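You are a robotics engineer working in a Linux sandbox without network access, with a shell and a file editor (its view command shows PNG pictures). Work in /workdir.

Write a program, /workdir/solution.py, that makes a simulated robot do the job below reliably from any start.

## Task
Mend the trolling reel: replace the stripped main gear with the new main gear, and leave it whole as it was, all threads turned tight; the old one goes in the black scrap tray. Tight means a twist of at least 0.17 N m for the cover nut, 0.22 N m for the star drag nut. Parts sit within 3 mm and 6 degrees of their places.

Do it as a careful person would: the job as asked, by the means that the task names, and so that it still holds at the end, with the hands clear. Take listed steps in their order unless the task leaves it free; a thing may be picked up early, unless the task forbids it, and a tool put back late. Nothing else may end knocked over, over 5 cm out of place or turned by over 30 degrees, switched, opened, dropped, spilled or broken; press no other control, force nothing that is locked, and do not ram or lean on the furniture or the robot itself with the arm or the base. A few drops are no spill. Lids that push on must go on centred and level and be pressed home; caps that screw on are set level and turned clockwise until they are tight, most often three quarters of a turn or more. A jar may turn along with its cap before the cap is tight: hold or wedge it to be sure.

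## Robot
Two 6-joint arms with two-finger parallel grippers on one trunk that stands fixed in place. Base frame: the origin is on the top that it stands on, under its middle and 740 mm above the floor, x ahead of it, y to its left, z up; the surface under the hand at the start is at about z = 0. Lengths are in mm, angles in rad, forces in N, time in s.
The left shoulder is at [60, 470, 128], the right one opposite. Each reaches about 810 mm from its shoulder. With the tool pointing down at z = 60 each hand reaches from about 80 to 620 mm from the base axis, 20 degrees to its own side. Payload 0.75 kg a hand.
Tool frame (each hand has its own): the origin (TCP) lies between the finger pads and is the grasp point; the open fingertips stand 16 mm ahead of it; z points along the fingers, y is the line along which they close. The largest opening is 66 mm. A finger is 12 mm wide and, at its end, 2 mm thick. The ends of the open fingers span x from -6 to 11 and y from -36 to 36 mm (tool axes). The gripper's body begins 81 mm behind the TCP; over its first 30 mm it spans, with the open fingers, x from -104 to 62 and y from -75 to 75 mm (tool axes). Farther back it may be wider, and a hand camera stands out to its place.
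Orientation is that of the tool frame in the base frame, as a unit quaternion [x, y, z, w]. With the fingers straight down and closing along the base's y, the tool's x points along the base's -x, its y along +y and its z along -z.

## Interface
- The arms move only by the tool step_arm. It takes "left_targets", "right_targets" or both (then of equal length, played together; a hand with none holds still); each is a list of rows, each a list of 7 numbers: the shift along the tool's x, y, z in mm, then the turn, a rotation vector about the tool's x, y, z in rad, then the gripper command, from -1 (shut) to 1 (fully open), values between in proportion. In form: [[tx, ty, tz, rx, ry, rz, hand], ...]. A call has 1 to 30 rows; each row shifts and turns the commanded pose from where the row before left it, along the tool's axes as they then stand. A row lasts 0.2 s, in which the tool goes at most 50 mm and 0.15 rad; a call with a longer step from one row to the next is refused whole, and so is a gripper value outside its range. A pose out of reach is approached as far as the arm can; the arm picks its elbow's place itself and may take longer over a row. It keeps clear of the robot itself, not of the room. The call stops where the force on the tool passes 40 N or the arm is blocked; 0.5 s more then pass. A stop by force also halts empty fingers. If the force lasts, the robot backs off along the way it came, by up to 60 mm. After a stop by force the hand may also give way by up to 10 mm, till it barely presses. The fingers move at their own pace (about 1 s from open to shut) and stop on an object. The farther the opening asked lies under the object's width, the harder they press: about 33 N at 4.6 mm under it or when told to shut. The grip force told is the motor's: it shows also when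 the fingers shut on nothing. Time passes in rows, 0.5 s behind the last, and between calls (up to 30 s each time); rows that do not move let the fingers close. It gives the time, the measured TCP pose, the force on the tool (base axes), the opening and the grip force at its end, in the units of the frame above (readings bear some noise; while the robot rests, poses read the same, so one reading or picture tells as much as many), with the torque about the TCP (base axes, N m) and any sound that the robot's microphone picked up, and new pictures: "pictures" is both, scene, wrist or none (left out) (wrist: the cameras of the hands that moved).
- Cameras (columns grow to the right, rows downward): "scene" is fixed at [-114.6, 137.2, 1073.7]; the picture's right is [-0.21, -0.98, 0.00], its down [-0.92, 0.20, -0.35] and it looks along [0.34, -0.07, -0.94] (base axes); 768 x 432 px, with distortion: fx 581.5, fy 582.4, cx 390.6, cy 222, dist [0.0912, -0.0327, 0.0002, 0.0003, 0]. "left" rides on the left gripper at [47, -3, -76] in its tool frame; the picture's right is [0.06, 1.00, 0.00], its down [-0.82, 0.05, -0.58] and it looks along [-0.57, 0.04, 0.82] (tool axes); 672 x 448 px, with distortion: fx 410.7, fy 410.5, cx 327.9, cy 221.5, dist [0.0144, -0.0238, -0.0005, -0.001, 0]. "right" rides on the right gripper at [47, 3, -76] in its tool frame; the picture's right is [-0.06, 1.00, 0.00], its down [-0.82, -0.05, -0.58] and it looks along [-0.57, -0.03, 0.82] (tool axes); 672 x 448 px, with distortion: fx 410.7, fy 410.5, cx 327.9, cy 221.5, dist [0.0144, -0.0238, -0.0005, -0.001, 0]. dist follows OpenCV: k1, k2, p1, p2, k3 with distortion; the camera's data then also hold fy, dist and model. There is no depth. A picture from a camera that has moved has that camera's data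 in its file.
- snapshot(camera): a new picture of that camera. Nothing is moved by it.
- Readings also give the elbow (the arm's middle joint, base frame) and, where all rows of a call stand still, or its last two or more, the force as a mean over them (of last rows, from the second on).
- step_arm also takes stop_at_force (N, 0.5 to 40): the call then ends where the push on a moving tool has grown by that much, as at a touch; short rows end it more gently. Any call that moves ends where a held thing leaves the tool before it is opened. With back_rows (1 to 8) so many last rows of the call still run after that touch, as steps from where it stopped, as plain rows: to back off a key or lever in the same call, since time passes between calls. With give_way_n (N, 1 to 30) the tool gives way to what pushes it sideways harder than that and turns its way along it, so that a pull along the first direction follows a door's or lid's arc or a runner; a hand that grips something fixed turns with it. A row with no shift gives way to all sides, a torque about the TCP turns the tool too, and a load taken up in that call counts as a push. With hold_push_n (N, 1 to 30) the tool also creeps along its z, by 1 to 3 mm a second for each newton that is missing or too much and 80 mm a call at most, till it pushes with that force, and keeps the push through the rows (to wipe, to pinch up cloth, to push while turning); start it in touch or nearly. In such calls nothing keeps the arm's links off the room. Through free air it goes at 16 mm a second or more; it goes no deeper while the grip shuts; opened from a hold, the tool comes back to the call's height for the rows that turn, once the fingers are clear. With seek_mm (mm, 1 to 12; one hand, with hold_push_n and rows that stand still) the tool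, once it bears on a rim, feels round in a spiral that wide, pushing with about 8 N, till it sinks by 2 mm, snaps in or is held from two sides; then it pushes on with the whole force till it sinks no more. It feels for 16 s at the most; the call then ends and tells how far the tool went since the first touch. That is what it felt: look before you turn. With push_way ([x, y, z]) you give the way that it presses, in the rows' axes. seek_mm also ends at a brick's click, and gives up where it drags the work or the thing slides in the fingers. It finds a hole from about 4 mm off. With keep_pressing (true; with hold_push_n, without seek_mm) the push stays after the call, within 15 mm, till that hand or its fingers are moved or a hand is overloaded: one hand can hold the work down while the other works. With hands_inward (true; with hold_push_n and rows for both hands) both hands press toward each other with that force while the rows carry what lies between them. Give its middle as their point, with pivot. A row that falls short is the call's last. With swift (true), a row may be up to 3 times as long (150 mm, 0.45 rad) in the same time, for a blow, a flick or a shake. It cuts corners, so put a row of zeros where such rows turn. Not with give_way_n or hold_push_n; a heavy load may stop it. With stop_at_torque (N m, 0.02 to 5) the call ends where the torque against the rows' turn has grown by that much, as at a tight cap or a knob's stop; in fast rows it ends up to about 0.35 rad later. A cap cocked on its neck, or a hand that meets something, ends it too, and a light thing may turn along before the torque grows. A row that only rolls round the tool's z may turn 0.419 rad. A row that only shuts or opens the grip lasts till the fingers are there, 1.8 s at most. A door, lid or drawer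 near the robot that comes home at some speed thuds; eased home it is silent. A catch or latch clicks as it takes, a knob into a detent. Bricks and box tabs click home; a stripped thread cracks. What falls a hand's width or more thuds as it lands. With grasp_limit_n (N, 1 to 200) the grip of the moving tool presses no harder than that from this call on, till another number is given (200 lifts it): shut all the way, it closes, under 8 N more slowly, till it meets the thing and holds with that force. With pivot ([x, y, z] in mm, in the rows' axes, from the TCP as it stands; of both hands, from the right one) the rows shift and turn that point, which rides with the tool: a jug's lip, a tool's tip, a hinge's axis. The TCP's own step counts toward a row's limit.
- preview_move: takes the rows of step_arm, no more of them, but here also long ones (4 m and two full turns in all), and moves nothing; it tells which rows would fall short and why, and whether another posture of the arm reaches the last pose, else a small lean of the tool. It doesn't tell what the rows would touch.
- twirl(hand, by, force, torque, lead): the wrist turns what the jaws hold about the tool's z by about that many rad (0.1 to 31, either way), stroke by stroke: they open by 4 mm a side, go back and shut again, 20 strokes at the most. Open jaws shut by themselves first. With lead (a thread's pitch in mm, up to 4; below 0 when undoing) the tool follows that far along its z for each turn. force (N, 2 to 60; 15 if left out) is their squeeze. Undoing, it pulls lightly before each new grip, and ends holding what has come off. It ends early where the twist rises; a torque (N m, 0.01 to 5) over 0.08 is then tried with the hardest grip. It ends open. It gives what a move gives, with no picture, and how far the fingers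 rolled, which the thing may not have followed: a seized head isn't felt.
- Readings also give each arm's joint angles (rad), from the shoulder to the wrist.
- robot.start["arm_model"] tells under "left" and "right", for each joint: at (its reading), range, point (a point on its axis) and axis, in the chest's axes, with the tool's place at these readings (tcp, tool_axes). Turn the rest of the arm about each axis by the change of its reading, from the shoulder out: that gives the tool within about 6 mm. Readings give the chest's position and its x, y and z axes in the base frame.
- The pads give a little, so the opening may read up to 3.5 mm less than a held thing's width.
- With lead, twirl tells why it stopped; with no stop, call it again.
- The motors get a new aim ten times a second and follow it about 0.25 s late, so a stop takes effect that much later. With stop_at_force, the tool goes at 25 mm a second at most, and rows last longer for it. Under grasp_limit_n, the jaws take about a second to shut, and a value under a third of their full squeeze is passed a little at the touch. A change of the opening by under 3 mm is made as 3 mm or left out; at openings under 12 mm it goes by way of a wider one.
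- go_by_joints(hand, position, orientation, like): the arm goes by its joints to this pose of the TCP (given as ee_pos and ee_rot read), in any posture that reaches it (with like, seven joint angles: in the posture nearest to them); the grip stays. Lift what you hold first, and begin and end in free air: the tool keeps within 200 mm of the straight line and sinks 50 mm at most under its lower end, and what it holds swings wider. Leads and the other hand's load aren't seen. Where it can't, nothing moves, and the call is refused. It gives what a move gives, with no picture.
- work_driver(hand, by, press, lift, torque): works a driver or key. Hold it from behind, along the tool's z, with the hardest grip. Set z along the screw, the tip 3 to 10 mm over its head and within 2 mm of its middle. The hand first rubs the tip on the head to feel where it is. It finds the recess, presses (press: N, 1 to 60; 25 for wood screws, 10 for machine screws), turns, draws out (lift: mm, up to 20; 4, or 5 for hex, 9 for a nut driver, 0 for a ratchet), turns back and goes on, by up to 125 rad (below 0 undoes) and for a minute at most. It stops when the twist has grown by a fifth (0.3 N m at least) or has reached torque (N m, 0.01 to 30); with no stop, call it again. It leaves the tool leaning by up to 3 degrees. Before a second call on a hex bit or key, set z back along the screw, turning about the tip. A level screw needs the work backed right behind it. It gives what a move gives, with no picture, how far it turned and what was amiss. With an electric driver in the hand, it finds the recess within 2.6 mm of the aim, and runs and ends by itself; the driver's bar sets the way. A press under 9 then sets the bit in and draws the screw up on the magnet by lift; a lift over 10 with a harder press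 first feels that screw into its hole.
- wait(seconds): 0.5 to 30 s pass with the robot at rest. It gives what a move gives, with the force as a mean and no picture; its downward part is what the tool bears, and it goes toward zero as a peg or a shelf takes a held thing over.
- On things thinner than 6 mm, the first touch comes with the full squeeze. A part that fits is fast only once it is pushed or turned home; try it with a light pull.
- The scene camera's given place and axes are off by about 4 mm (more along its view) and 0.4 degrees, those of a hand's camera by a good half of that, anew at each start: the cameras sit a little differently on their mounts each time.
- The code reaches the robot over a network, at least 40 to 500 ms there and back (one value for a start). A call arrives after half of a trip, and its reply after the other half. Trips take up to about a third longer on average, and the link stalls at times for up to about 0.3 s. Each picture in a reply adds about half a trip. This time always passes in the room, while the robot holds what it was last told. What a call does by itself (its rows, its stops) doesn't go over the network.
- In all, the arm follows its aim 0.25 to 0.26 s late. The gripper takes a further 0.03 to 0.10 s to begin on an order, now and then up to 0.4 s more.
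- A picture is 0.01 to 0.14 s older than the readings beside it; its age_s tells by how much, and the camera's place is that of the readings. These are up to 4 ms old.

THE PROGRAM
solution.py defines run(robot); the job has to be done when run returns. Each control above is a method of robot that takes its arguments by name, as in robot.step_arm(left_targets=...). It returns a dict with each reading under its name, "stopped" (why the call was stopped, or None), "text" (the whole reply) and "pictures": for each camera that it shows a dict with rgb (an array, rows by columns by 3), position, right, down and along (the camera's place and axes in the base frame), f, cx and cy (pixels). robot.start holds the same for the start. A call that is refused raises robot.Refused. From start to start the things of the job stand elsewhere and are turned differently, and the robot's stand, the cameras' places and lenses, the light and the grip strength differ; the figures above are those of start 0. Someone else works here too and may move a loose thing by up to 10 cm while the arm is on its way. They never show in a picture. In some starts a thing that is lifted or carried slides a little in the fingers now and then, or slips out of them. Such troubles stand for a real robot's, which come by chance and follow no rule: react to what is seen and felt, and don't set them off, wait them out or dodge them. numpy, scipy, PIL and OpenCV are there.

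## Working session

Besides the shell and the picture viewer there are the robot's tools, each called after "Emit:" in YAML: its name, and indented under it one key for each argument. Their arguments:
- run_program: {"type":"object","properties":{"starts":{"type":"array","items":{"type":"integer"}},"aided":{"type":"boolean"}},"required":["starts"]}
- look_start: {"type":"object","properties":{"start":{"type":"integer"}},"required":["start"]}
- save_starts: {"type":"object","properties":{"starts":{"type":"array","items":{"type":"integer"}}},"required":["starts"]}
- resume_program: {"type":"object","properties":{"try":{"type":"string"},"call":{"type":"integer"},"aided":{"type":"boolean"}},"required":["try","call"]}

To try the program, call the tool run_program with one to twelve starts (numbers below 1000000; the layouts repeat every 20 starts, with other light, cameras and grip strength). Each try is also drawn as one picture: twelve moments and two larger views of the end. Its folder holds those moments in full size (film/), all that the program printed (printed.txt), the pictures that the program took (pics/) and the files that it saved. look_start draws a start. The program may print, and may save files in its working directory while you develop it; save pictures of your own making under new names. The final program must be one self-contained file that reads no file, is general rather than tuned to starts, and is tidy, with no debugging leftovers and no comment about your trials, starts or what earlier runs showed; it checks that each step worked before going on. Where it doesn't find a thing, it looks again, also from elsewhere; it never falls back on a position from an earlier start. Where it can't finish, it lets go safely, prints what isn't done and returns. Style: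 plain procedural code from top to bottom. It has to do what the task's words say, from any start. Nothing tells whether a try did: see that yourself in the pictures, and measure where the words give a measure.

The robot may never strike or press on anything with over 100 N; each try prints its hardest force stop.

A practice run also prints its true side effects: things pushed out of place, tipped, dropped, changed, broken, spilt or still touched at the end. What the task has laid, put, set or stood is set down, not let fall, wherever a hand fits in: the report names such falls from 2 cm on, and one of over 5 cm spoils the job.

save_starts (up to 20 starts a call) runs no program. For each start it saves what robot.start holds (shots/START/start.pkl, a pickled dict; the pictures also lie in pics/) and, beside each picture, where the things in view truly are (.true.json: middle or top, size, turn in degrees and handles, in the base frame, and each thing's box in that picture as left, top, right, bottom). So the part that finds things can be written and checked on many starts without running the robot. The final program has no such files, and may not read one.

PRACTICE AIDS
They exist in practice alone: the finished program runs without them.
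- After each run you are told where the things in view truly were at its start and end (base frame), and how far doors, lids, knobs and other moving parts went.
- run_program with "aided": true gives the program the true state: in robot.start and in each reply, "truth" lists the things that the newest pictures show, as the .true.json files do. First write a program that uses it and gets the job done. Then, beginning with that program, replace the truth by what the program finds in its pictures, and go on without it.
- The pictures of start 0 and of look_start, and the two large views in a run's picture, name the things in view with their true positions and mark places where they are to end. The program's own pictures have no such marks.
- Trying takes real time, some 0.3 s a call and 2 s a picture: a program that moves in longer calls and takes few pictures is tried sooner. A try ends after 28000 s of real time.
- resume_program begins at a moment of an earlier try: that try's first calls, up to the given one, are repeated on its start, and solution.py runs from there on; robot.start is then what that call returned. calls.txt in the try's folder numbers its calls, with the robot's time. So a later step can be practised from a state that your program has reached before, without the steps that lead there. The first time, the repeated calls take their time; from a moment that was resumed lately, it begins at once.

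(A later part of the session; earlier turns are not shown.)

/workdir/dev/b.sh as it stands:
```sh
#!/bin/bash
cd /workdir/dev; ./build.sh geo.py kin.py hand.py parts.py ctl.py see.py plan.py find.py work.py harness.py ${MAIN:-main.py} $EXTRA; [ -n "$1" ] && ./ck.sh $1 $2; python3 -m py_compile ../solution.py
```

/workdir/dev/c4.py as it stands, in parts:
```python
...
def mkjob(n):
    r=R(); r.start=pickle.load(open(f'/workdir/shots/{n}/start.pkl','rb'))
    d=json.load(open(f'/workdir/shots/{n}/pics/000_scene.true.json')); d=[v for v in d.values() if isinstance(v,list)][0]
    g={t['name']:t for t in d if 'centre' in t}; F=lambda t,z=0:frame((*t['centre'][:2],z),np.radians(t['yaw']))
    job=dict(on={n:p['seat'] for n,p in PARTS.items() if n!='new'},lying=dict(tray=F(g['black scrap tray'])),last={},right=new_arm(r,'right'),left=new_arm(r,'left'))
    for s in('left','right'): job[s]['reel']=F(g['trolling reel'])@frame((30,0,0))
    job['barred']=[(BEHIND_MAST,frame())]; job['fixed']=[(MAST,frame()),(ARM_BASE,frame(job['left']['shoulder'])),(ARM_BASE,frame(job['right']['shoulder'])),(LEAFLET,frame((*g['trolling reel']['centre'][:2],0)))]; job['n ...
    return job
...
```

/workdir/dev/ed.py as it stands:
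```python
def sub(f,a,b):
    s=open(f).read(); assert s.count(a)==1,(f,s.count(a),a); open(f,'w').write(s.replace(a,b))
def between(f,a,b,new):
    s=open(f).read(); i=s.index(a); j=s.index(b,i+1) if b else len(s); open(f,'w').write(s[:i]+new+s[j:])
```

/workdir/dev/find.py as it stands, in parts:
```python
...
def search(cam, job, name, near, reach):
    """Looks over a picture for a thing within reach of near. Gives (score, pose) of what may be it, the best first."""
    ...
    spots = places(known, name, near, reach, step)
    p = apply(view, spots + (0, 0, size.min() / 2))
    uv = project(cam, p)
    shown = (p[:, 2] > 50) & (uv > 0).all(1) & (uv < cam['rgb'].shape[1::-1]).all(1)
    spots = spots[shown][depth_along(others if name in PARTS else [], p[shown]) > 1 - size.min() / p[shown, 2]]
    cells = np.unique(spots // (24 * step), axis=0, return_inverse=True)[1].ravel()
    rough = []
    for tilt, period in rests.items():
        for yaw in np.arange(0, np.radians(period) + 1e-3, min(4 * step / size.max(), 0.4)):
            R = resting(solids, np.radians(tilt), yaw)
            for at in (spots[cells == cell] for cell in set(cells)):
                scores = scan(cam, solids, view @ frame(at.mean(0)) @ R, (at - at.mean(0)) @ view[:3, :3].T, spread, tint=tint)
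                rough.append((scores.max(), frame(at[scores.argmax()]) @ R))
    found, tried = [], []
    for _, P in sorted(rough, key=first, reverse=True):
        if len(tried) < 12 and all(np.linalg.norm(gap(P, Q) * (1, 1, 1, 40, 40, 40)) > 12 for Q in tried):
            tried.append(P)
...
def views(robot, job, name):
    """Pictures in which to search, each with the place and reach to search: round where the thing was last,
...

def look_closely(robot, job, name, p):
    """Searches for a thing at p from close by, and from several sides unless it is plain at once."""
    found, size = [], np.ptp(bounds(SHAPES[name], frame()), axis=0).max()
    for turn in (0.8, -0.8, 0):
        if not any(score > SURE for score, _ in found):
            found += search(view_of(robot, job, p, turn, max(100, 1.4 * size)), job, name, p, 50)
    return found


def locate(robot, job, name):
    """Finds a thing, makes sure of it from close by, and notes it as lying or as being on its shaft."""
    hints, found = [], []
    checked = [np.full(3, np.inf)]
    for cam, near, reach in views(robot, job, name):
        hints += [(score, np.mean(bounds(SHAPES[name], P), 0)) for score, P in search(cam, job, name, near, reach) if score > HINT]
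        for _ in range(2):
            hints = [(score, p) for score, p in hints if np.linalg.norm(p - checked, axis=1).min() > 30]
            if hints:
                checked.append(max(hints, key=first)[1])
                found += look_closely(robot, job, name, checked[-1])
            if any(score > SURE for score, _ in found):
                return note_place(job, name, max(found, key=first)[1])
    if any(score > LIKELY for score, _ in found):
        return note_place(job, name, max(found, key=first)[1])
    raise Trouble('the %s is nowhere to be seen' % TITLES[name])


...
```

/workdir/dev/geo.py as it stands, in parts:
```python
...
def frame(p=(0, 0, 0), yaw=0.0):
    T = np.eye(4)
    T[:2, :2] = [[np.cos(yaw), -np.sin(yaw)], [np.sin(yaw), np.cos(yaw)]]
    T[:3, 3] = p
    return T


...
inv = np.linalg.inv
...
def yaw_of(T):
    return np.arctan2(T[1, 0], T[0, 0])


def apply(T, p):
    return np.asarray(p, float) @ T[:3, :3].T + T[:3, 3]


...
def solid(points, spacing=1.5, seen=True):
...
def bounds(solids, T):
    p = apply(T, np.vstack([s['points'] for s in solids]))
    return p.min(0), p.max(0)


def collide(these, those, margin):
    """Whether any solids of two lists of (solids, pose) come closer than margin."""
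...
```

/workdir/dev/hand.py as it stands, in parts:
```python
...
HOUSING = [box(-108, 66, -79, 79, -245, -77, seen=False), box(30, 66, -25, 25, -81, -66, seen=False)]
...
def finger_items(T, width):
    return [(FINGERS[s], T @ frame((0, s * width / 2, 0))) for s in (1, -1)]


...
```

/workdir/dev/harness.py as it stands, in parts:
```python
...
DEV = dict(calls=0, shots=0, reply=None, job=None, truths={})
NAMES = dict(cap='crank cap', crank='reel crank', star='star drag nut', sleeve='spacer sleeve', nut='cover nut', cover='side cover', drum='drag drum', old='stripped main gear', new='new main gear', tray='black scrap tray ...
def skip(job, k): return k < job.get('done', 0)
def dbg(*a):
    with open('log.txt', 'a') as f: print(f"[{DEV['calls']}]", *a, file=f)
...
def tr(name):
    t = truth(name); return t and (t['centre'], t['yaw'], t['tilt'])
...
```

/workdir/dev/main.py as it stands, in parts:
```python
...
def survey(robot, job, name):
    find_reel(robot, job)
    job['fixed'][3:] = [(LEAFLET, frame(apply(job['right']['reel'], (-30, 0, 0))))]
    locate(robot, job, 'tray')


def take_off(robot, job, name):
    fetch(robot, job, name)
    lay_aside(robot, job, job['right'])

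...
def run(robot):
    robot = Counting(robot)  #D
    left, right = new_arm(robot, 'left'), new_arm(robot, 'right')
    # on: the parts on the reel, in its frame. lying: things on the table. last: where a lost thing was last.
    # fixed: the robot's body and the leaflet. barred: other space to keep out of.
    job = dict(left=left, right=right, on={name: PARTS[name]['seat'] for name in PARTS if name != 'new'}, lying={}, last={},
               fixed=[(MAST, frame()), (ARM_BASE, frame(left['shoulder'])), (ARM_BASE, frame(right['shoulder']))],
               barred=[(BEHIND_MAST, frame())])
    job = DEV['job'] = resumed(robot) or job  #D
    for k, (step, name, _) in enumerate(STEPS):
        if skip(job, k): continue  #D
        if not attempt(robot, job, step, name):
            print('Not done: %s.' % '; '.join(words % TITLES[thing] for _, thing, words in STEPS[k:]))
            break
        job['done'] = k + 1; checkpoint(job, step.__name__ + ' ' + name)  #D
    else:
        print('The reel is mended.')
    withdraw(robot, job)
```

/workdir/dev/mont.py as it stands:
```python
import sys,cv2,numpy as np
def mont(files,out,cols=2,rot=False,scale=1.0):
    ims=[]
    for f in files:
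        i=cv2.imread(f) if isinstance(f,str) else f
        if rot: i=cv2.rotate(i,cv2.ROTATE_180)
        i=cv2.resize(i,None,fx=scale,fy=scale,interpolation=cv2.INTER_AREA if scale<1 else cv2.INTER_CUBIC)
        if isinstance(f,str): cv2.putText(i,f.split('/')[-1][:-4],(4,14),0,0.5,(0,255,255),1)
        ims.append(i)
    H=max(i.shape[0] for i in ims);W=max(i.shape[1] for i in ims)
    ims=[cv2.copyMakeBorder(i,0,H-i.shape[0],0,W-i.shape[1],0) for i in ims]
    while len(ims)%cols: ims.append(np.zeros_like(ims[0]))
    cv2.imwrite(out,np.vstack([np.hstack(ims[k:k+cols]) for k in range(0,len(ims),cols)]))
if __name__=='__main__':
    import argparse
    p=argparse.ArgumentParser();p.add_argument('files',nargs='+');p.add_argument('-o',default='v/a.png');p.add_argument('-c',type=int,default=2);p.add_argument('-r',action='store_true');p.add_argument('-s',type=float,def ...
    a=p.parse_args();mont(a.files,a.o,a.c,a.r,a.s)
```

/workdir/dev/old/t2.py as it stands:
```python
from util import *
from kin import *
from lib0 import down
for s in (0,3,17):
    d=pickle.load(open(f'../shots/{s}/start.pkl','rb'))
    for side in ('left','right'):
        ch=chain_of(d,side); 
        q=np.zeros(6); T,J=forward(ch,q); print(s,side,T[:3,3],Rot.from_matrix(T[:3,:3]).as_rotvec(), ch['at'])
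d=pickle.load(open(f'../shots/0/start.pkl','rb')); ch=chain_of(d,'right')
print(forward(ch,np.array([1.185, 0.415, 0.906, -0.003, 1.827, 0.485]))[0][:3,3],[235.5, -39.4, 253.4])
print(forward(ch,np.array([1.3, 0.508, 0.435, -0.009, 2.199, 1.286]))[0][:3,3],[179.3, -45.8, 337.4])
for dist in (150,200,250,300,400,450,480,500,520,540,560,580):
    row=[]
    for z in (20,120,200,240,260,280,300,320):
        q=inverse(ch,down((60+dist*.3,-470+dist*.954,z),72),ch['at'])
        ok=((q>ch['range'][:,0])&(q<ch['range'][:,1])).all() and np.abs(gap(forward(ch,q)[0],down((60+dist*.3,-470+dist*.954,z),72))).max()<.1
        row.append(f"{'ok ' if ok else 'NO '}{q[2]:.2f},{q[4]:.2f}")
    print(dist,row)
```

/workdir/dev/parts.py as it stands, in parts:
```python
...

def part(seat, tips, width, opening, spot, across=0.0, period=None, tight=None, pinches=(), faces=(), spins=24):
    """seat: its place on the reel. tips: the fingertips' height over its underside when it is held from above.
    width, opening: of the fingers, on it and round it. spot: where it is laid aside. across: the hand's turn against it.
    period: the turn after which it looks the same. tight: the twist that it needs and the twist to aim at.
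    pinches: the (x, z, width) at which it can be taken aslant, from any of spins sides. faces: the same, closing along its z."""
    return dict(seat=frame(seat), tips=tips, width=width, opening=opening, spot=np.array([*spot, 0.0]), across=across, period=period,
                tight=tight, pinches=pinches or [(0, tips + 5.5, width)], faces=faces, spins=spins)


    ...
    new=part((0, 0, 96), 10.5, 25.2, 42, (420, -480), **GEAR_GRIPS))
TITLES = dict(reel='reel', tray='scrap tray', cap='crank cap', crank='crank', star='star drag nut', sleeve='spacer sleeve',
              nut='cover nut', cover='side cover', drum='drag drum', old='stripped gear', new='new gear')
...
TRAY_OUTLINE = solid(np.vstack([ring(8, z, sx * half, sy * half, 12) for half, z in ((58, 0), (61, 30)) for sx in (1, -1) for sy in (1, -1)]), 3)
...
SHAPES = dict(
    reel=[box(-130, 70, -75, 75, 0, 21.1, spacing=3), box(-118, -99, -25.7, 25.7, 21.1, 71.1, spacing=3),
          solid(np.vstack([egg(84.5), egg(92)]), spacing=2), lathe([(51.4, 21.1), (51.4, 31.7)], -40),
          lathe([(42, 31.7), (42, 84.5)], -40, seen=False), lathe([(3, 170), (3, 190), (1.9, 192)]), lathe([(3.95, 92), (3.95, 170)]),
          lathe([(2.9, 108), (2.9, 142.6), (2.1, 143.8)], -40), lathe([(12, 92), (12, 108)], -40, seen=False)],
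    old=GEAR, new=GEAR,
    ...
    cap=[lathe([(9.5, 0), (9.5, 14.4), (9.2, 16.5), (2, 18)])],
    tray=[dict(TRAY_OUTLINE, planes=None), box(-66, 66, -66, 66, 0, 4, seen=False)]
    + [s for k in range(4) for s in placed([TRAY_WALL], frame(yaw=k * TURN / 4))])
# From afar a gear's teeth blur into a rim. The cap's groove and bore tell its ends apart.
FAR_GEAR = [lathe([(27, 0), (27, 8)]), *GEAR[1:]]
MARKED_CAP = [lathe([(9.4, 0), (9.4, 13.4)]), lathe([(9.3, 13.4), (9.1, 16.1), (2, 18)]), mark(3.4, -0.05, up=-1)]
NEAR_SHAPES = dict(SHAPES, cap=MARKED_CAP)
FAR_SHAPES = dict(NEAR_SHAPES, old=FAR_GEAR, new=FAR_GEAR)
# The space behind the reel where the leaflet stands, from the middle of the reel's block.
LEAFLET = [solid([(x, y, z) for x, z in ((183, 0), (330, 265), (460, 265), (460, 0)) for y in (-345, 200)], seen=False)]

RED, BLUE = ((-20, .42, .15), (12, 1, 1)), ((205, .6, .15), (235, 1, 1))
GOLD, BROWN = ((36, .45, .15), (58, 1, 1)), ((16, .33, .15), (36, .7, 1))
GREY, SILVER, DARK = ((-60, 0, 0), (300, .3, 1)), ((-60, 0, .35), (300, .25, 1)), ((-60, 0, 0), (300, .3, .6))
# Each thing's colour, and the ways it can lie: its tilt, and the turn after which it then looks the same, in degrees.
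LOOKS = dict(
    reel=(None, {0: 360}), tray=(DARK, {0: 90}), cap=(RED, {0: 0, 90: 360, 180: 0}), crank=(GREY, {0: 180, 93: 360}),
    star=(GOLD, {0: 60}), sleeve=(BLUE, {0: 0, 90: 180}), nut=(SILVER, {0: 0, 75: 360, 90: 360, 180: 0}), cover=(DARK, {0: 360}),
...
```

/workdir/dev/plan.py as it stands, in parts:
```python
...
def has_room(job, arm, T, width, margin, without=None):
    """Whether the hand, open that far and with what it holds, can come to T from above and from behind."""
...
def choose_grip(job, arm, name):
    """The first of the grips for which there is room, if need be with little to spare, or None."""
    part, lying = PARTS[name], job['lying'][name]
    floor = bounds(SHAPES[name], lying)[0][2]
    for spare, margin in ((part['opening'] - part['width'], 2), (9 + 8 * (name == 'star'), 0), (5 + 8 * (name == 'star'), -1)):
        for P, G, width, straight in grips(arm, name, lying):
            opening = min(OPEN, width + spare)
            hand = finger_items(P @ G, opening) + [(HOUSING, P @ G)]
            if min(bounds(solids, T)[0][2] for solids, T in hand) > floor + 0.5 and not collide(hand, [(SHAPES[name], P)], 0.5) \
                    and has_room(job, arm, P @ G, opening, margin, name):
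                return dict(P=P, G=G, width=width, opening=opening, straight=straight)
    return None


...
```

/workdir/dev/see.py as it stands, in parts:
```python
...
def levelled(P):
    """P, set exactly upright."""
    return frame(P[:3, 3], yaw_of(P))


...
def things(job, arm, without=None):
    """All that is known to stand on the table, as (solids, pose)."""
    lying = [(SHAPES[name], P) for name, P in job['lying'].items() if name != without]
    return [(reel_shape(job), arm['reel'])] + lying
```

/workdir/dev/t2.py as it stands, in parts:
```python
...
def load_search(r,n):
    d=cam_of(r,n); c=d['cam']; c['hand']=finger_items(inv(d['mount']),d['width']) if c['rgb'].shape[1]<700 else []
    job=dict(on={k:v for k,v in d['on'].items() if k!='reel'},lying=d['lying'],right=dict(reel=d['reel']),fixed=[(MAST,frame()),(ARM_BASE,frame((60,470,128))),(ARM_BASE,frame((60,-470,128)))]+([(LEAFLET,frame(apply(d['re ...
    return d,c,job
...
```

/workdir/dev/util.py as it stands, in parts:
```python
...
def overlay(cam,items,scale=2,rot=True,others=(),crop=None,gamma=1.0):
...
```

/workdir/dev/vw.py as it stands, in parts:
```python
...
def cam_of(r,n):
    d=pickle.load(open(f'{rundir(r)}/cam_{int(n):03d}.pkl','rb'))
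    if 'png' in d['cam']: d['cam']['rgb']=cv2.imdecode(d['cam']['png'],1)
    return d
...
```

View /workdir/v/a.png

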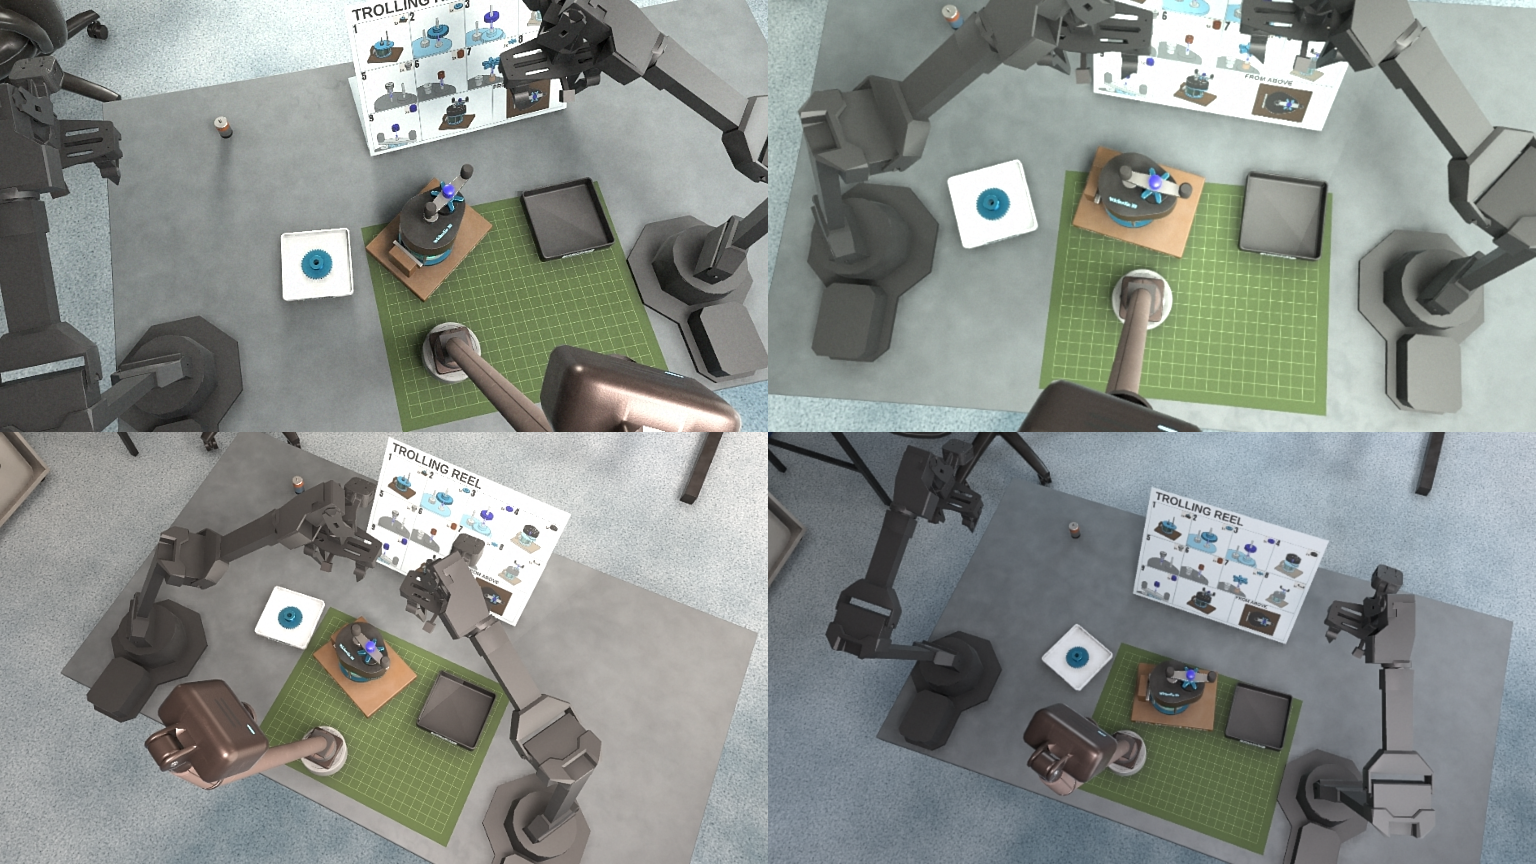

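```bash
cd /workdir/dev; export OMP_NUM_THREADS=1; python3 - <<'E'
from ed import *
sub('parts.py','''# The space behind the reel where the leaflet stands, from the middle of the reel's block.
LEAFLET = [solid([(x, y, z) for x, z in ((183, 0), (330, 265), (460, 265), (460, 0)) for y in (-345, 200)], seen=False)]
''','')
sub('parts.py',"    tray=[dict(TRAY_OUTLINE","    leaflet=[solid([(x, y, z) for x, z in ((-96, 0), (39, 265), (41, 264), (-94, 0)) for y in (-210, 210)], 8),\n             solid([(x, y, z) for x, z in ((-90, 0), (40, 255), (96, 0)) for y in (-205, 205)], seen=False)],\n    tray=[dict(TRAY_OUTLINE")
sub('parts.py',"reel=(None, {0: 360}), tray=","reel=(None, {0: 360}), leaflet=(WHITE, {0: 360}), tray=")
sub('parts.py',"GREY, SILVER, DARK =","WHITE = ((-60, 0, .6), (300, .25, 1))\nGREY, SILVER, DARK =")
sub('t2.py',"+([(LEAFLET,frame(apply(d['reel'],(-30,0,0))))] if d['reel'] is not None else []))",")")
E
cat > t9.py <<'E'
from t2 import *
import json
for f in sorted(glob.glob('/workdir/runs/03[234]*/'))[int(sys.argv[1])::2]:
    r=f.split('/')[-2]
    for g in sorted(glob.glob(f+'cam_0[01]*.pkl')):
        d,c,job=load_search(r,int(g[-7:-4]))
        if d['tag']=='search tray' and not c['hand']: break
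    t=time.process_time(); o=search(c,job,'leaflet',np.array([250.,0,0]),480); tr=d['truths'].get('gear change leaflet')
    print(r,tr and (tr['centre'][:2],tr['yaw']+90),*['%.2f %s %.0f;' % (s, P[:3, 3].round(), np.degrees(yaw_of(P))) for s, P in o[:4]],round(time.process_time()-t,1))
E
(python3 t9.py 1 > /tmp/a.txt 2>&1 &) ; python3 t9.py 0; sleep 8; cat /tmp/a.txt
```

```text
032_start10 ([503.0, -148.0], -4.0) 0.37 [ 498. -150.   -0.] -2; 0.11 [ 540. -189.    0.] 177; 0.09 [ 534. -303.   -0.] 175; 0.03 [ 441. -177.    0.] -151; 2.9
032_start8 ([504.0, -87.0], -2.0) 0.46 [509. -82.   1.] -2; 0.46 [508. -82.   2.] -2; 0.46 [509. -82.   1.] -2; 0.10 [570. -81.   0.] 169; 2.5
033_start101 ([556.0, -193.0], 0.0) 0.33 [ 549. -190.    0.] 0; 0.18 [374. -94.  -0.] 180; 0.15 [ 446. -192.    0.] 179; 0.10 [ 517. -247.    0.] -161; 2.5
033_start104 ([521.0, -45.0], -4.0) 0.21 [ 476. -262.   -0.] -179; 0.16 [ 472. -186.    0.] -178; 0.13 [474.  14.   0.] 180; 0.13 [ 478. -323.   -0.] -180; 2.8
033_start111 ([502.0, -42.0], -1.0) 0.21 [537.   4.  -1.] -7; 0.20 [530.  -2.   1.] -6; 0.14 [500.   1.   0.] -97; 0.14 [511.  -1.  -0.] -99; 3.2
033_start113 ([464.0, -34.0], 5.0) 0.42 [348.  89.  -0.] -176; 0.20 [428.  -9.   0.] -177; 0.19 [369.  21.  -0.] 175; 0.17 [ 443. -164.    0.] -174; 2.4
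034_start115 ([570.0, -55.0], -2.0) 0.43 [571. -58.   3.] -3; 0.42 [571. -57.   3.] -3; 0.42 [571. -58.   3.] -3; 0.42 [571. -58.   3.] -3; 2.5
034_start117 ([550.0, -71.0], 2.0) 0.35 [579. -87.   2.] 1; 0.14 [ 608. -117.   -0.] 106; 0.12 [656. -97.   2.] -172; 0.11 [539. -70.   1.] 148; 2.7
034_start119 ([485.0, -31.0], 0.0) 0.36 [490. -30.   1.] 1; 0.31 [ 452. -124.   -0.] -178; 0.25 [450. -98.   0.] -178; 0.17 [448. 301.  -0.] 180; 2.5
032_start7 ([468.0, -102.0], -3.0) 0.44 [466. -97.   1.] -2; 0.44 [468. -98.   0.] -2; 0.42 [466. -97.   1.] -2; 0.21 [ 551. -153.   -0.] 176; 2.6
032_start9 ([471.0, -102.0], 2.0) 0.36 [485. -96.   1.] 1; 0.16 [ 455. -107.   -0.] -176; 0.13 [ 388. -122.   -0.] -154; 0.12 [567.  87.  -0.] -178; 2.4
033_start102 ([514.0, -99.0], -6.0) 0.24 [ 521. -103.    0.] -5; 0.24 [ 521. -102.    1.] -5; 0.19 [504. 152.  -0.] 176; 0.15 [ 569. -124.    0.] 169; 2.4
033_start106 ([447.0, -93.0], -5.0) 0.47 [452. -96.   1.] -5; 0.47 [451. -96.   1.] -5; 0.34 [537. -99.   0.] 175; 0.34 [260. -22.  -0.] 174; 3.2
033_start112 ([511.0, -102.0], -5.0) 0.37 [ 512. -100.    0.] -6; 0.16 [506. -98.  -1.] -11; 0.15 [505. -97.  -1.] -11; 0.11 [ 534. -269.    0.] 168; 2.6
033_start114 ([565.0, -97.0], -1.0) 0.30 [527.  38.  -0.] 176; 0.20 [ 523. -258.    0.] -177; 0.17 [514. -34.  -0.] -179; 0.17 [ 527. -313.   -0.] -177; 3.3
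034_start116 ([525.0, -120.0], 0.0) 0.48 [ 533. -116.    2.] 0; 0.48 [ 533. -116.    2.] 0; 0.47 [ 533. -116.    2.] 0; 0.47 [ 618. -115.    0.] -180; 2.9
034_start118 ([502.0, -84.0], -1.0) 0.19 [ 322. -108.   -0.] 178; 0.17 [512. 274.  -0.] 180; 0.10 [423. -97.  -0.] -153; 0.09 [ 451. -101.    0.] -145; 2.5
034_start120 ([523.0, -143.0], 3.0) 0.23 [ 486. -283.   -0.] 180; 0.20 [ 484. -147.   -0.] -180; 0.18 [486. 209.  -0.] -180; 0.14 [486. 183.  -0.] 180; 2.5
```

```bash
cd /workdir/dev; export OMP_NUM_THREADS=1; python3 - <<'E'
from ed import *
sub('find.py',"for yaw in np.arange(0, np.radians(period) + 1e-3, min(4 * step / size.max(), 0.4)):","for yaw in np.arange(0, np.radians(period) + 1e-3, min(4 * step / size.max(), 0.4)) - np.radians(period) / 2:")
sub('parts.py',"leaflet=(WHITE, {0: 360})","leaflet=(WHITE, {0: 60})")
E
cat >> t9.py <<'E'
    if tr and r[-3:] in ('104','113','114','118','120','111'):
        cv2.imwrite(f'/tmp/l_{r[-3:]}.png',overlay(c,[(SHAPES['leaflet'],inv(c['T'])@frame((*tr['centre'][:2],0),np.radians(tr['yaw']+90)))],1))
E
(python3 t9.py 1 > /tmp/a.txt 2>&1 &) ; python3 t9.py 0 | cut -c1-110; sleep 4; cut -c1-110 /tmp/a.txt; python3 -c "
from mont import mont; import glob
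mont(sorted(glob.glob('/tmp/l_*.png')),'/workdir/v/a.png',3,scale=0.65)"
```

```text
032_start10 ([503.0, -148.0], -4.0) 0.39 [ 492. -149.    0.] -0; 0.38 [ 490. -149.   -0.] 0; 0.37 [ 497. -150.
032_start8 ([504.0, -87.0], -2.0) 0.46 [509. -81.   1.] -2; 0.46 [509. -82.   1.] -2; 0.46 [508. -82.   2.] -2
033_start101 ([556.0, -193.0], 0.0) 0.34 [ 549. -191.    0.] 0; 0.33 [ 549. -191.    0.] 0; 0.13 [ 522. -185. 
033_start104 ([521.0, -45.0], -4.0) 0.06 [377. -58.  -0.] -9; 0.06 [381. -60.   1.] -7; 0.06 [379. -59.  -0.] 
033_start111 ([502.0, -42.0], -1.0) 0.22 [529.   0.   0.] -7; 0.21 [537.   4.  -1.] -7; 0.20 [534.  -3.  -1.] 
033_start113 ([464.0, -34.0], 5.0) 0.11 [277. -14.  -1.] 6; 0.08 [285. -94.  -1.] 6; 0.06 [314. -65.  -0.] -37
034_start115 ([570.0, -55.0], -2.0) 0.44 [570. -57.   3.] -2; 0.43 [571. -58.   3.] -3; 0.42 [571. -58.   3.] 
034_start117 ([550.0, -71.0], 2.0) 0.37 [571. -82.   4.] 1; 0.37 [577. -86.   2.] 1; 0.31 [581. -89.   2.] 1; 
034_start119 ([485.0, -31.0], 0.0) 0.36 [489. -30.   1.] 1; 0.36 [489. -30.   1.] 1; 0.36 [490. -30.   1.] 1; 
032_start7 ([468.0, -102.0], -3.0) 0.44 [467. -97.   1.] -2; 0.43 [467. -98.   0.] -2; 0.43 [468. -98.   0.] -
032_start9 ([471.0, -102.0], 2.0) 0.37 [483. -95.   2.] 1; 0.36 [485. -96.   1.] 1; 0.36 [485. -96.   1.] 1; 0
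033_start102 ([514.0, -99.0], -6.0) 0.26 [ 521. -103.    0.] -5; 0.23 [ 521. -102.    0.] -5; 0.11 [533.  10. 
033_start106 ([447.0, -93.0], -5.0) 0.47 [451. -96.   1.] -5; 0.47 [452. -96.   1.] -5; 0.47 [451. -96.   1.] 
033_start112 ([511.0, -102.0], -5.0) 0.37 [ 512. -100.    0.] -6; 0.36 [ 512. -100.    0.] -6; 0.36 [ 513. -10
033_start114 ([565.0, -97.0], -1.0) 0.33 [ 553. -101.   -0.] -0; 0.33 [ 553. -101.   -0.] -0; 0.33 [ 549. -101
034_start116 ([525.0, -120.0], 0.0) 0.48 [ 533. -116.    2.] 0; 0.48 [ 533. -116.    2.] 0; 0.47 [ 533. -116. 
034_start118 ([502.0, -84.0], -1.0) 0.34 [509. -83.   1.] -2; 0.34 [508. -83.   1.] -2; 0.33 [508. -83.   1.] 
034_start120 ([523.0, -143.0], 3.0) 0.37 [ 529. -145.   -0.] 4; 0.31 [ 526. -144.   -0.] 5; 0.15 [ 509. -142. 
```

View /workdir/v/a.png

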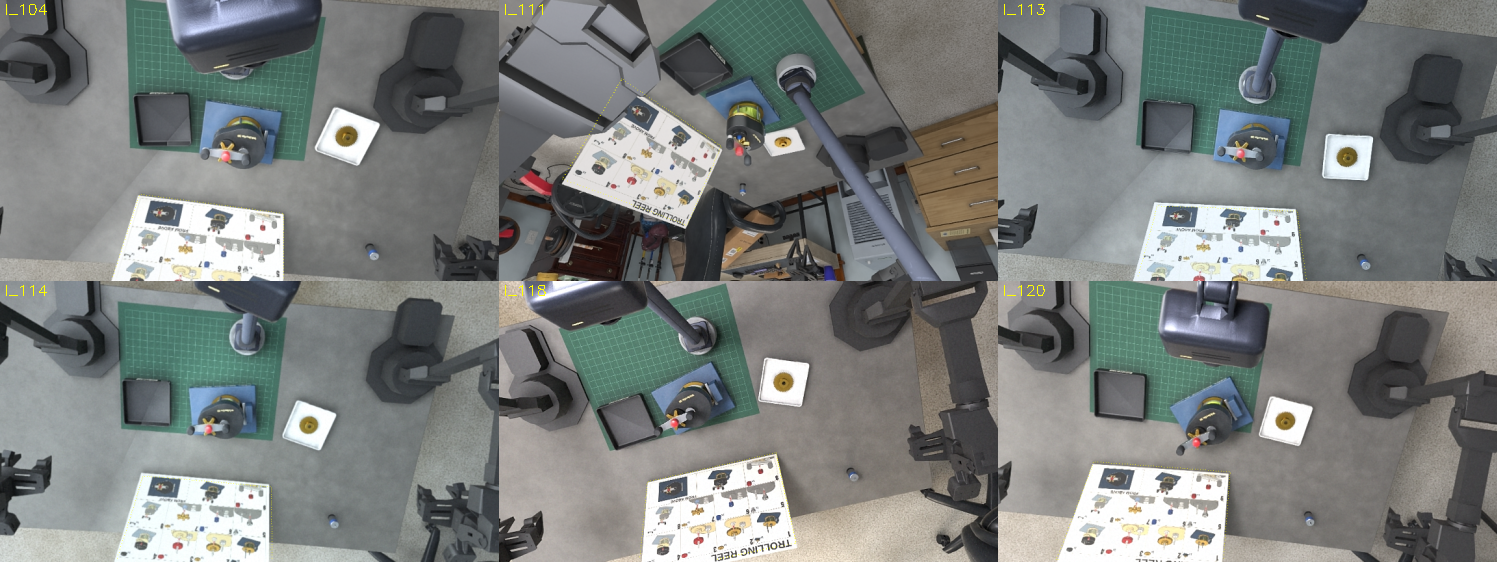

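```bash
cd /workdir/dev; export OMP_NUM_THREADS=1; python3 - <<'E'
from ed import *
s=open('parts.py').read()
a=s.index("    leaflet=[solid("); b=s.index("    tray=[dict(TRAY_OUTLINE")
s=s[:a]+"    leaflet=[solid([(x, y, z) for x, z in ((-6, 0), (131, 270), (195, 0)) for y in (-215, 215)], seen=False)],\n"+s[b:]
s=s.replace("""def part(seat""",'''def leaflet_foot():
    """The lower edge and the sides' beginnings of the leaflet's leaning board."""
    piece = solid([(x + 0.51 * z, y, z) for x in (0, 1) for y in (-210, 210) for z in (0, 110)], 6)
    return dict(piece, edges=piece['edges'][piece['edges'][:, 2] < 109])


def part(seat''')
s=s.replace("NEAR_SHAPES = dict(SHAPES, cap=MARKED_CAP)","NEAR_SHAPES = dict(SHAPES, cap=MARKED_CAP, leaflet=[leaflet_foot()])")
s=s.replace("TITLES = dict(reel='reel', tray='scrap tray',","TITLES = dict(reel='reel', tray='scrap tray', leaflet='leaflet',")
open('parts.py','w').write(s)
sub('find.py',"np.mean(bounds(SHAPES[name], P), 0)) for score, P in search","np.mean(bounds(NEAR_SHAPES[name], P), 0)) for score, P in search")
sub('main.py',"""    job['fixed'][3:] = [(LEAFLET, frame(apply(job['right']['reel'], (-30, 0, 0))))]
    locate(robot, job, 'tray')
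""","""    locate(robot, job, 'tray')
    try:
        locate(robot, job, 'leaflet')
    except Trouble as trouble:  # it is only something to keep clear of
        print('Going on, though %s.' % trouble)
""")
sub('main.py',"# fixed: the robot's body and the leaflet.","# fixed: the robot's body.")
sub('harness.py',"tray='black scrap tray')","tray='black scrap tray', leaflet='gear change leaflet')")
sub('t9.py',"'%.2f %s %.0f;' % (s, P[:3, 3].round(),","'%.2f %s %.0f;' % (s, apply(P,(96.5,0,0)).round(),")
E
sed -i '/r\[-3:\] in/,$d' t9.py; (python3 t9.py 1 > /tmp/a.txt 2>&1 &) ; python3 t9.py 0 | cut -c1-90; sleep 4; cut -c1-90 /tmp/a.txt; grep -n "Looks\|LOOKS" *.py | grep -v "^c[0-9]\|^t[0-9]\|^p[0-9]" | cut -c1-120
```

```text
032_start10 ([503.0, -148.0], -4.0) 0.67 [ 503. -152.   -0.] -3; 0.21 [ 627. -210.   -0.] 
032_start8 ([504.0, -87.0], -2.0) 0.53 [502. -80.   0.] -2; 0.14 [548. -57.  -0.] 14; 0.11
033_start101 ([556.0, -193.0], 0.0) 0.52 [ 550. -191.    0.] 0; 0.30 [ 639. -195.   -0.] -
033_start104 ([521.0, -45.0], -4.0) 0.39 [523. -47.   1.] -4; 0.29 [623. -34.  -0.] -7; 0.
033_start111 ([502.0, -42.0], -1.0) 0.18 [675.  -7.   0.] -20; 0.17 [668.  72.   1.] 2; 0.
033_start113 ([464.0, -34.0], 5.0) 0.43 [544. -58.   0.] 2; 0.23 [450.  33.  -0.] 5; 0.22 
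034_start115 ([570.0, -55.0], -2.0) 0.47 [564. -56.   0.] -3; 0.32 [657. -69.  -0.] -2; 0.
034_start117 ([550.0, -71.0], 2.0) 0.40 [564. -80.   0.] 1; 0.39 [566. -80.   0.] 1; 0.38 
034_start119 ([485.0, -31.0], 0.0) 0.48 [484. -30.   0.] 0; 0.27 [684. 296.  -0.] 1; 0.24 
032_start7 ([468.0, -102.0], -3.0) 0.25 [ 618. -219.    0.] -10; 0.25 [ 621. -222.   -0.] 
032_start9 ([471.0, -102.0], 2.0) 0.47 [480. -95.   0.] 1; 0.17 [540. -42.   0.] 24; 0.15 
033_start102 ([514.0, -99.0], -6.0) 0.40 [513. -94.   0.] -7; 0.38 [514. -95.   0.] -7; 0.
033_start106 ([447.0, -93.0], -5.0) 0.52 [445. -95.  -0.] -6; 0.52 [444. -95.   0.] -6; 0.
033_start112 ([511.0, -102.0], -5.0) 0.53 [ 509. -100.   -0.] -6; 0.52 [ 509. -100.   -0.]
033_start114 ([565.0, -97.0], -1.0) 0.63 [ 556. -103.   -0.] -1; 0.40 [ 653. -130.    0.] 
034_start116 ([525.0, -120.0], 0.0) 0.56 [ 526. -115.    0.] -0; 0.55 [ 526. -115.    0.] 
034_start118 ([502.0, -84.0], -1.0) 0.51 [505. -83.   0.] -1; 0.22 [597. -85.  -0.] -1; 0.
034_start120 ([523.0, -143.0], 3.0) 0.27 [ 628. -135.    0.] 7; 0.25 [ 639. -145.   -0.] -
find.py:33:    """Looks over a picture for a thing within reach of near. Gives (score, pose) of what may be it, the best
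find.py:34:    (tint, rests), view, pixel = LOOKS[name], inv(cam['T']), np.linalg.norm(cam['T'][:3, 3] - near) / cam['f'
find.py:85:    """Looks at the reel from several sides, to learn where it stands and how the arm's readings err."""
parts.py:83:LOOKS = dict(
plan.py:139:    rest = min(np.radians(list(LOOKS[name][1])), key=lambda a: abs(a - tilt))
see.py:161:    turns = (0,) if P[2, 2] > 0.999 and LOOKS[name][1][0] == 0 else (-0.1, 0, 0.1)
see.py:163:    for guess in (P, best_match(cam, SHAPES[name], P, grid(reach, 1.5), turns, cam['hand'], LOOKS[name][0])):
```

```bash
cd /workdir/dev; export OMP_NUM_THREADS=1; cat > t10.py <<'E'
from t2 import *
H=float(sys.argv[1]); top=int(sys.argv[2])
piece = solid([(x + 0.51 * z, y, z) for x in (0, 1) for y in (-210, 210) for z in (0, H)], 6)
FAR_SHAPES['leaflet']=NEAR_SHAPES['leaflet']=[dict(piece, edges=piece['edges'][piece['edges'][:, 2] < H-1+5*top])]
out=[]
for f in sorted(glob.glob('/workdir/runs/03[234]*/')):
    r=f.split('/')[-2]
    for g in sorted(glob.glob(f+'cam_0[01]*.pkl')):
        d,c,job=load_search(r,int(g[-7:-4]))
        if d['tag']=='search tray' and not c['hand']: break
    o=search(c,job,'leaflet',np.array([250.,0,0]),480); tr=d['truths'].get('gear change leaflet')
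    e=[(s,(apply(P,(96.5,0,0))[:2]-tr['centre'][:2])) for s,P in o]
    good=[(s,v) for s,v in e if np.abs(v).max()<30]; bad=[s for s,v in e if np.abs(v).max()>=30]
    out.append('%s %s/%.2f'%(r[9:],'%.2f(%d,%d)'%(good[0][0],*good[0][1]) if good else '-',max(bad,default=0)))
print(H,top,*out,sep=' | ')
E
(python3 t10.py 265 0 > /tmp/a.txt 2>&1; python3 t10.py 265 1 >> /tmp/a.txt 2>&1) & python3 t10.py 190 0; python3 t10.py 150 0; wait; cat /tmp/a.txt
```

```text
190.0 | 0 | 10 0.67(-1,-3)/0.55 | 7 -/0.14 | 8 0.41(-2,7)/0.22 | 9 0.25(9,8)/0.17 | 101 0.45(-6,2)/0.15 | 102 0.27(4,-2)/0.15 | 104 0.45(3,-1)/0.11 | 106 0.49(-1,-1)/0.16 | 111 -/0.18 | 112 0.37(-1,2)/0.17 | 113 0.51(-7,-8)/0.20 | 114 0.46(-11,-4)/0.39 | 115 0.39(-5,0)/0.24 | 116 0.40(0,4)/0.20 | 117 0.34(13,-7)/0.19 | 118 0.31(4,1)/0.15 | 119 0.27(-1,2)/0.21 | 120 0.48(6,-1)/0.34
150.0 | 0 | 10 0.67(-7,-1)/0.64 | 7 -/0.27 | 8 0.41(-2,6)/0.17 | 9 0.35(9,7)/0.18 | 101 0.47(-6,2)/0.29 | 102 0.27(0,4)/0.14 | 104 0.43(2,-1)/0.13 | 106 0.48(-2,-1)/0.20 | 111 -/0.23 | 112 0.38(-1,2)/0.13 | 113 0.51(-7,-9)/0.22 | 114 0.49(-10,-5)/0.43 | 115 0.39(-5,0)/0.30 | 116 0.40(0,4)/0.19 | 117 0.33(13,-8)/0.11 | 118 0.36(3,1)/0.22 | 119 0.35(-1,2)/0.21 | 120 0.46(6,-2)/0.36
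265.0 | 0 | 10 0.64(-8,-1)/0.08 | 7 0.42(-2,6)/0.12 | 8 0.37(-1,7)/0.17 | 9 0.34(12,7)/0.12 | 101 0.46(-6,2)/0.10 | 102 0.23(0,1)/0.14 | 104 0.36(1,-1)/0.07 | 106 0.48(-2,-1)/0.20 | 111 0.21(12,11)/0.14 | 112 0.29(-1,2)/0.18 | 113 0.39(-7,-8)/0.14 | 114 0.43(-12,-4)/0.29 | 115 0.46(-5,0)/0.12 | 116 0.35(1,4)/0.19 | 117 0.32(18,-9)/0.13 | 118 0.38(3,1)/0.15 | 119 0.31(0,1)/0.17 | 120 0.44(7,-1)/0.29
265.0 | 1 | 10 0.38(-6,-2)/0.02 | 7 0.44(0,4)/0.14 | 8 0.46(4,5)/0.15 | 9 0.37(13,6)/0.08 | 101 0.34(-5,2)/0.10 | 102 0.26(8,-3)/0.11 | 104 -/0.06 | 106 0.45(5,-2)/0.08 | 111 0.28(16,12)/0.23 | 112 0.38(2,1)/0.14 | 113 -/0.14 | 114 0.33(-10,-4)/0.06 | 115 0.42(1,-2)/0.16 | 116 0.47(8,4)/0.24 | 117 0.36(26,-12)/0.32 | 118 0.34(6,1)/0.09 | 119 0.36(5,0)/0.13 | 120 0.38(6,-1)/0.09
```

```bash
cd /workdir/dev; export OMP_NUM_THREADS=1; python3 - <<'E'
from ed import *
s=open('parts.py').read()
a=s.index("def leaflet_foot"); b=s.index("def part(seat")
s=s[:a]+'''def leaflet():
    """A board that leans back on a stand. Its top edge is often out of the picture, and is left out."""
    board = solid([(x + 0.51 * z, y, z) for x in (0, 1) for y in (-210, 210) for z in (0, 265)], 6)
    return dict(board, edges=board['edges'][board['edges'][:, 2] < 264])


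'''+s[b:]
a=s.index("    leaflet=[solid("); b=s.index("    tray=[dict(TRAY_OUTLINE")
s=s[:a]+"    leaflet=[leaflet()],\n"+s[b:]
s=s.replace(", leaflet=[leaflet_foot()])",")")
s=s.replace("FAR_GEAR = [","FAR_GEAR = [",1).replace("\nRED, BLUE =","LEAFLET_STAND = [solid([(x, y, z) for x, z in ((0, 0), (135, 270), (195, 0)) for y in (-220, 220)], seen=False)]\n\nRED, BLUE =")
s=s.replace(" leaflet='leaflet',","")
open('parts.py','w').write(s)
sub('find.py',"np.mean(bounds(NEAR_SHAPES[name], P), 0)) for score, P in search","np.mean(bounds(SHAPES[name], P), 0)) for score, P in search")
sub('find.py',"def look_closely(",'''def find_leaflet(robot, job):
    """Notes where the leaflet stands, if there is one, so as to keep clear of it."""
    for cam, near, reach in views(robot, job, 'leaflet'):
        for score, P in search(cam, job, 'leaflet', near, reach)[:1]:
            if score > 0.18:
                dbg('LEAFLET', apply(P, (96.5, 0, 0)), np.degrees(yaw_of(P)), tr(NAMES['leaflet']))  #D
                return job['fixed'].append((LEAFLET_STAND, levelled(P)))
    return None


def look_closely(''')
sub('main.py',"""    locate(robot, job, 'tray')
    try:
        locate(robot, job, 'leaflet')
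    except Trouble as trouble:  # it is only something to keep clear of
        print('Going on, though %s.' % trouble)
""","""    find_leaflet(robot, job)
    locate(robot, job, 'tray')
""")
sub('main.py',"# fixed: the robot's body.","# fixed: the robot's body and the leaflet.")
sub('c4.py',"(LEAFLET,frame((*g['trolling reel']['centre'][:2],0)))]","(LEAFLET_STAND,F(g.get('gear change leaflet',dict(centre=(520,-80),yaw=-90)))@frame(yaw=np.pi/2)@frame((-96.5,0,0)))]")
sub('plan.py',"""            hand = finger_items(P @ G, opening) + [(HOUSING, P @ G)]
""","""            hand = finger_items(P @ G, opening) + [(HOUSING, P @ G)]
            closing = [item for w in np.arange(width, opening, 8) for item in finger_items(P @ G, w)]
""")
sub('plan.py',"""                    and has_room(job, arm, P @ G, opening, margin, name):""","""                    and not collide(closing, things(job, arm, name), -1) and has_room(job, arm, P @ G, opening, margin, name):""")
E
grep -n "SHAPES\[" parts.py | head; sed -n '/^def choose_grip/,/^def best_rest/p' plan.py; python3 - <<'E'
import sys; sys.argv=['x']
from t2 import *
import json
d=cam_of('034_start119',226); print([ (t['name'],t.get('size'),t.get('centre'),t.get('foot_top_z')) for t in d['truths'].values() if 'tray' in t['name'] or 'motor' in t['name'] or 'crank' in t['name']])
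E
```

```text
92:    return SHAPES['reel'] + [s for name, T in job['on'].items() if name != without for s in placed(SHAPES[name], T)]
def choose_grip(job, arm, name):
    """The first of the grips for which there is room, if need be with little to spare, or None."""
    part, lying = PARTS[name], job['lying'][name]
    floor = bounds(SHAPES[name], lying)[0][2]
    for spare, margin in ((part['opening'] - part['width'], 2), (9 + 8 * (name == 'star'), 0), (5 + 8 * (name == 'star'), -1)):
        for P, G, width, straight in grips(arm, name, lying):
            opening = min(OPEN, width + spare)
            hand = finger_items(P @ G, opening) + [(HOUSING, P @ G)]
            closing = [item for w in np.arange(width, opening, 8) for item in finger_items(P @ G, w)]
            if min(bounds(solids, T)[0][2] for solids, T in hand) > floor + 0.5 and not collide(hand, [(SHAPES[name], P)], 0.5) \
                    and not collide(closing, things(job, arm, name), -1) and has_room(job, arm, P @ G, opening, margin, name):
                return dict(P=P, G=G, width=width, opening=opening, straight=straight)
    return None


def best_rest(hold):
[('reel crank', [112.0, 22.0, 35.0], [153.0, -171.0, 22.0], [4.0, 39.0]), ('crank cap', [19.0, 19.0, 18.0], [-46.0, -90.0, 10.0], [0.0, 19.0]), ('black scrap tray', [140.0, 140.0, 30.0], [170.0, -230.0, 15.0], [0.0, 30.0]), ('decoy motor', [26.0, 26.0, 54.0], [480.0, 390.0, 27.0], [0.0, 54.0]), ('white spares tray', [130.0, 130.0, 16.0], [150.0, 275.0, 8.0], [0.0, 16.0])]
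```

```bash
cd /workdir/runs; grep -E "LOCATED (star|drum|sleeve|old|new|cover)" 03[0-2]*/log.txt | sed -e 's/  */ /g' | awk '{print}' | grep -E "(180|17[0-9]|9[0-9])\)$" | cut -c1-170 | head -12; grep -E "TIGHT star" 03[0-2]*/log.txt; cd ../dev; export OMP_NUM_THREADS=1; python3 vw.py 034_start115:367 034_start116:$(ls ../runs/034_start116/cam_34* | head -2 | tail -1 | sed 's/.*cam_//;s/.pkl//') 034_start120:$(ls ../runs/034_start120/cam_27* | tail -1 | sed 's/.*cam_//;s/.pkl//') 034_start118:$(ls ../runs/034_start118/cam_29* | head -2| tail -1 | sed 's/.*cam_//;s/.pkl//') -c 2 -s 2 -k 190 210 480 440
```

```text
032_start8/log.txt:[1208] TIGHT star [0.42] 6.3
032_start9/log.txt:[1537] TIGHT star [0.45] 6.26
```

View /workdir/v/a.png

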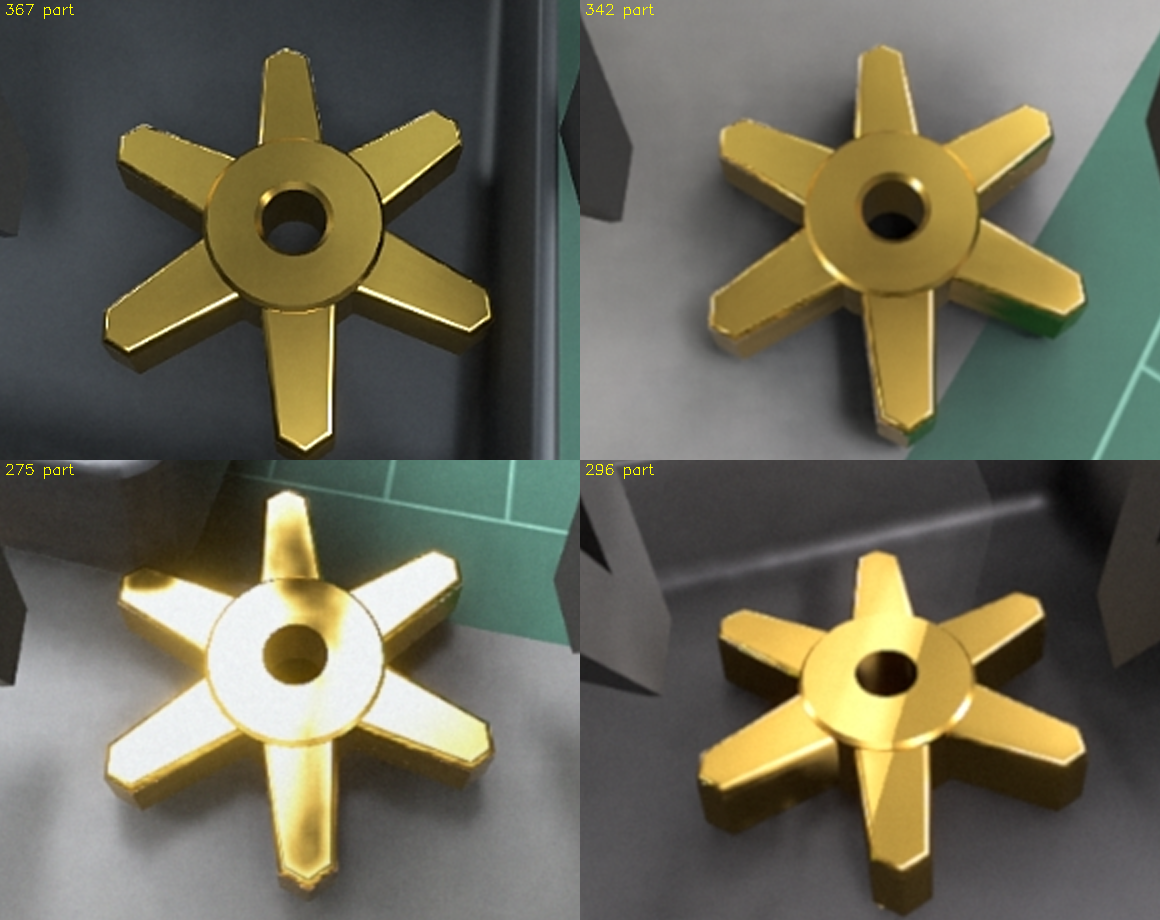

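```bash
cd /workdir/dev; export OMP_NUM_THREADS=1; cat > f6.py <<'E'
from vw import *
import re
N=dict(cap='crank cap', crank='reel crank', star='star drag nut', sleeve='spacer sleeve', nut='cover nut', cover='side cover', drum='drag drum', old='stripped main gear', new='new main gear')
def samples(pats,names):
  for f in sorted(sum((glob.glob(f'/workdir/runs/{p}*/log.txt') for p in pats),[])):
    r=f.split('/')[-2]
    for n,name,s in re.findall(r'\[(\d+)\] part (\w+) (\S+)',open(f).read()):
        if name in names and float(s)>0.62:
            d=cam_of(r,n); t=d['truths'].get(N[name])
            if t: yield r,n,name,d,t
if __name__=='__main__':
    for r,n,name,d,t in samples(['03'],('sleeve','drum','old','new')):
        if t['tilt']>20: print(r,n,name,t['tilt'],end=' | ')
E
python3 f6.py
```

```text
034_start116 414 sleeve 90 | 034_start116 416 sleeve 90 | 034_start116 442 sleeve 90 | 034_start116 448 sleeve 90 | 034_start116 451 sleeve 90 | 
```

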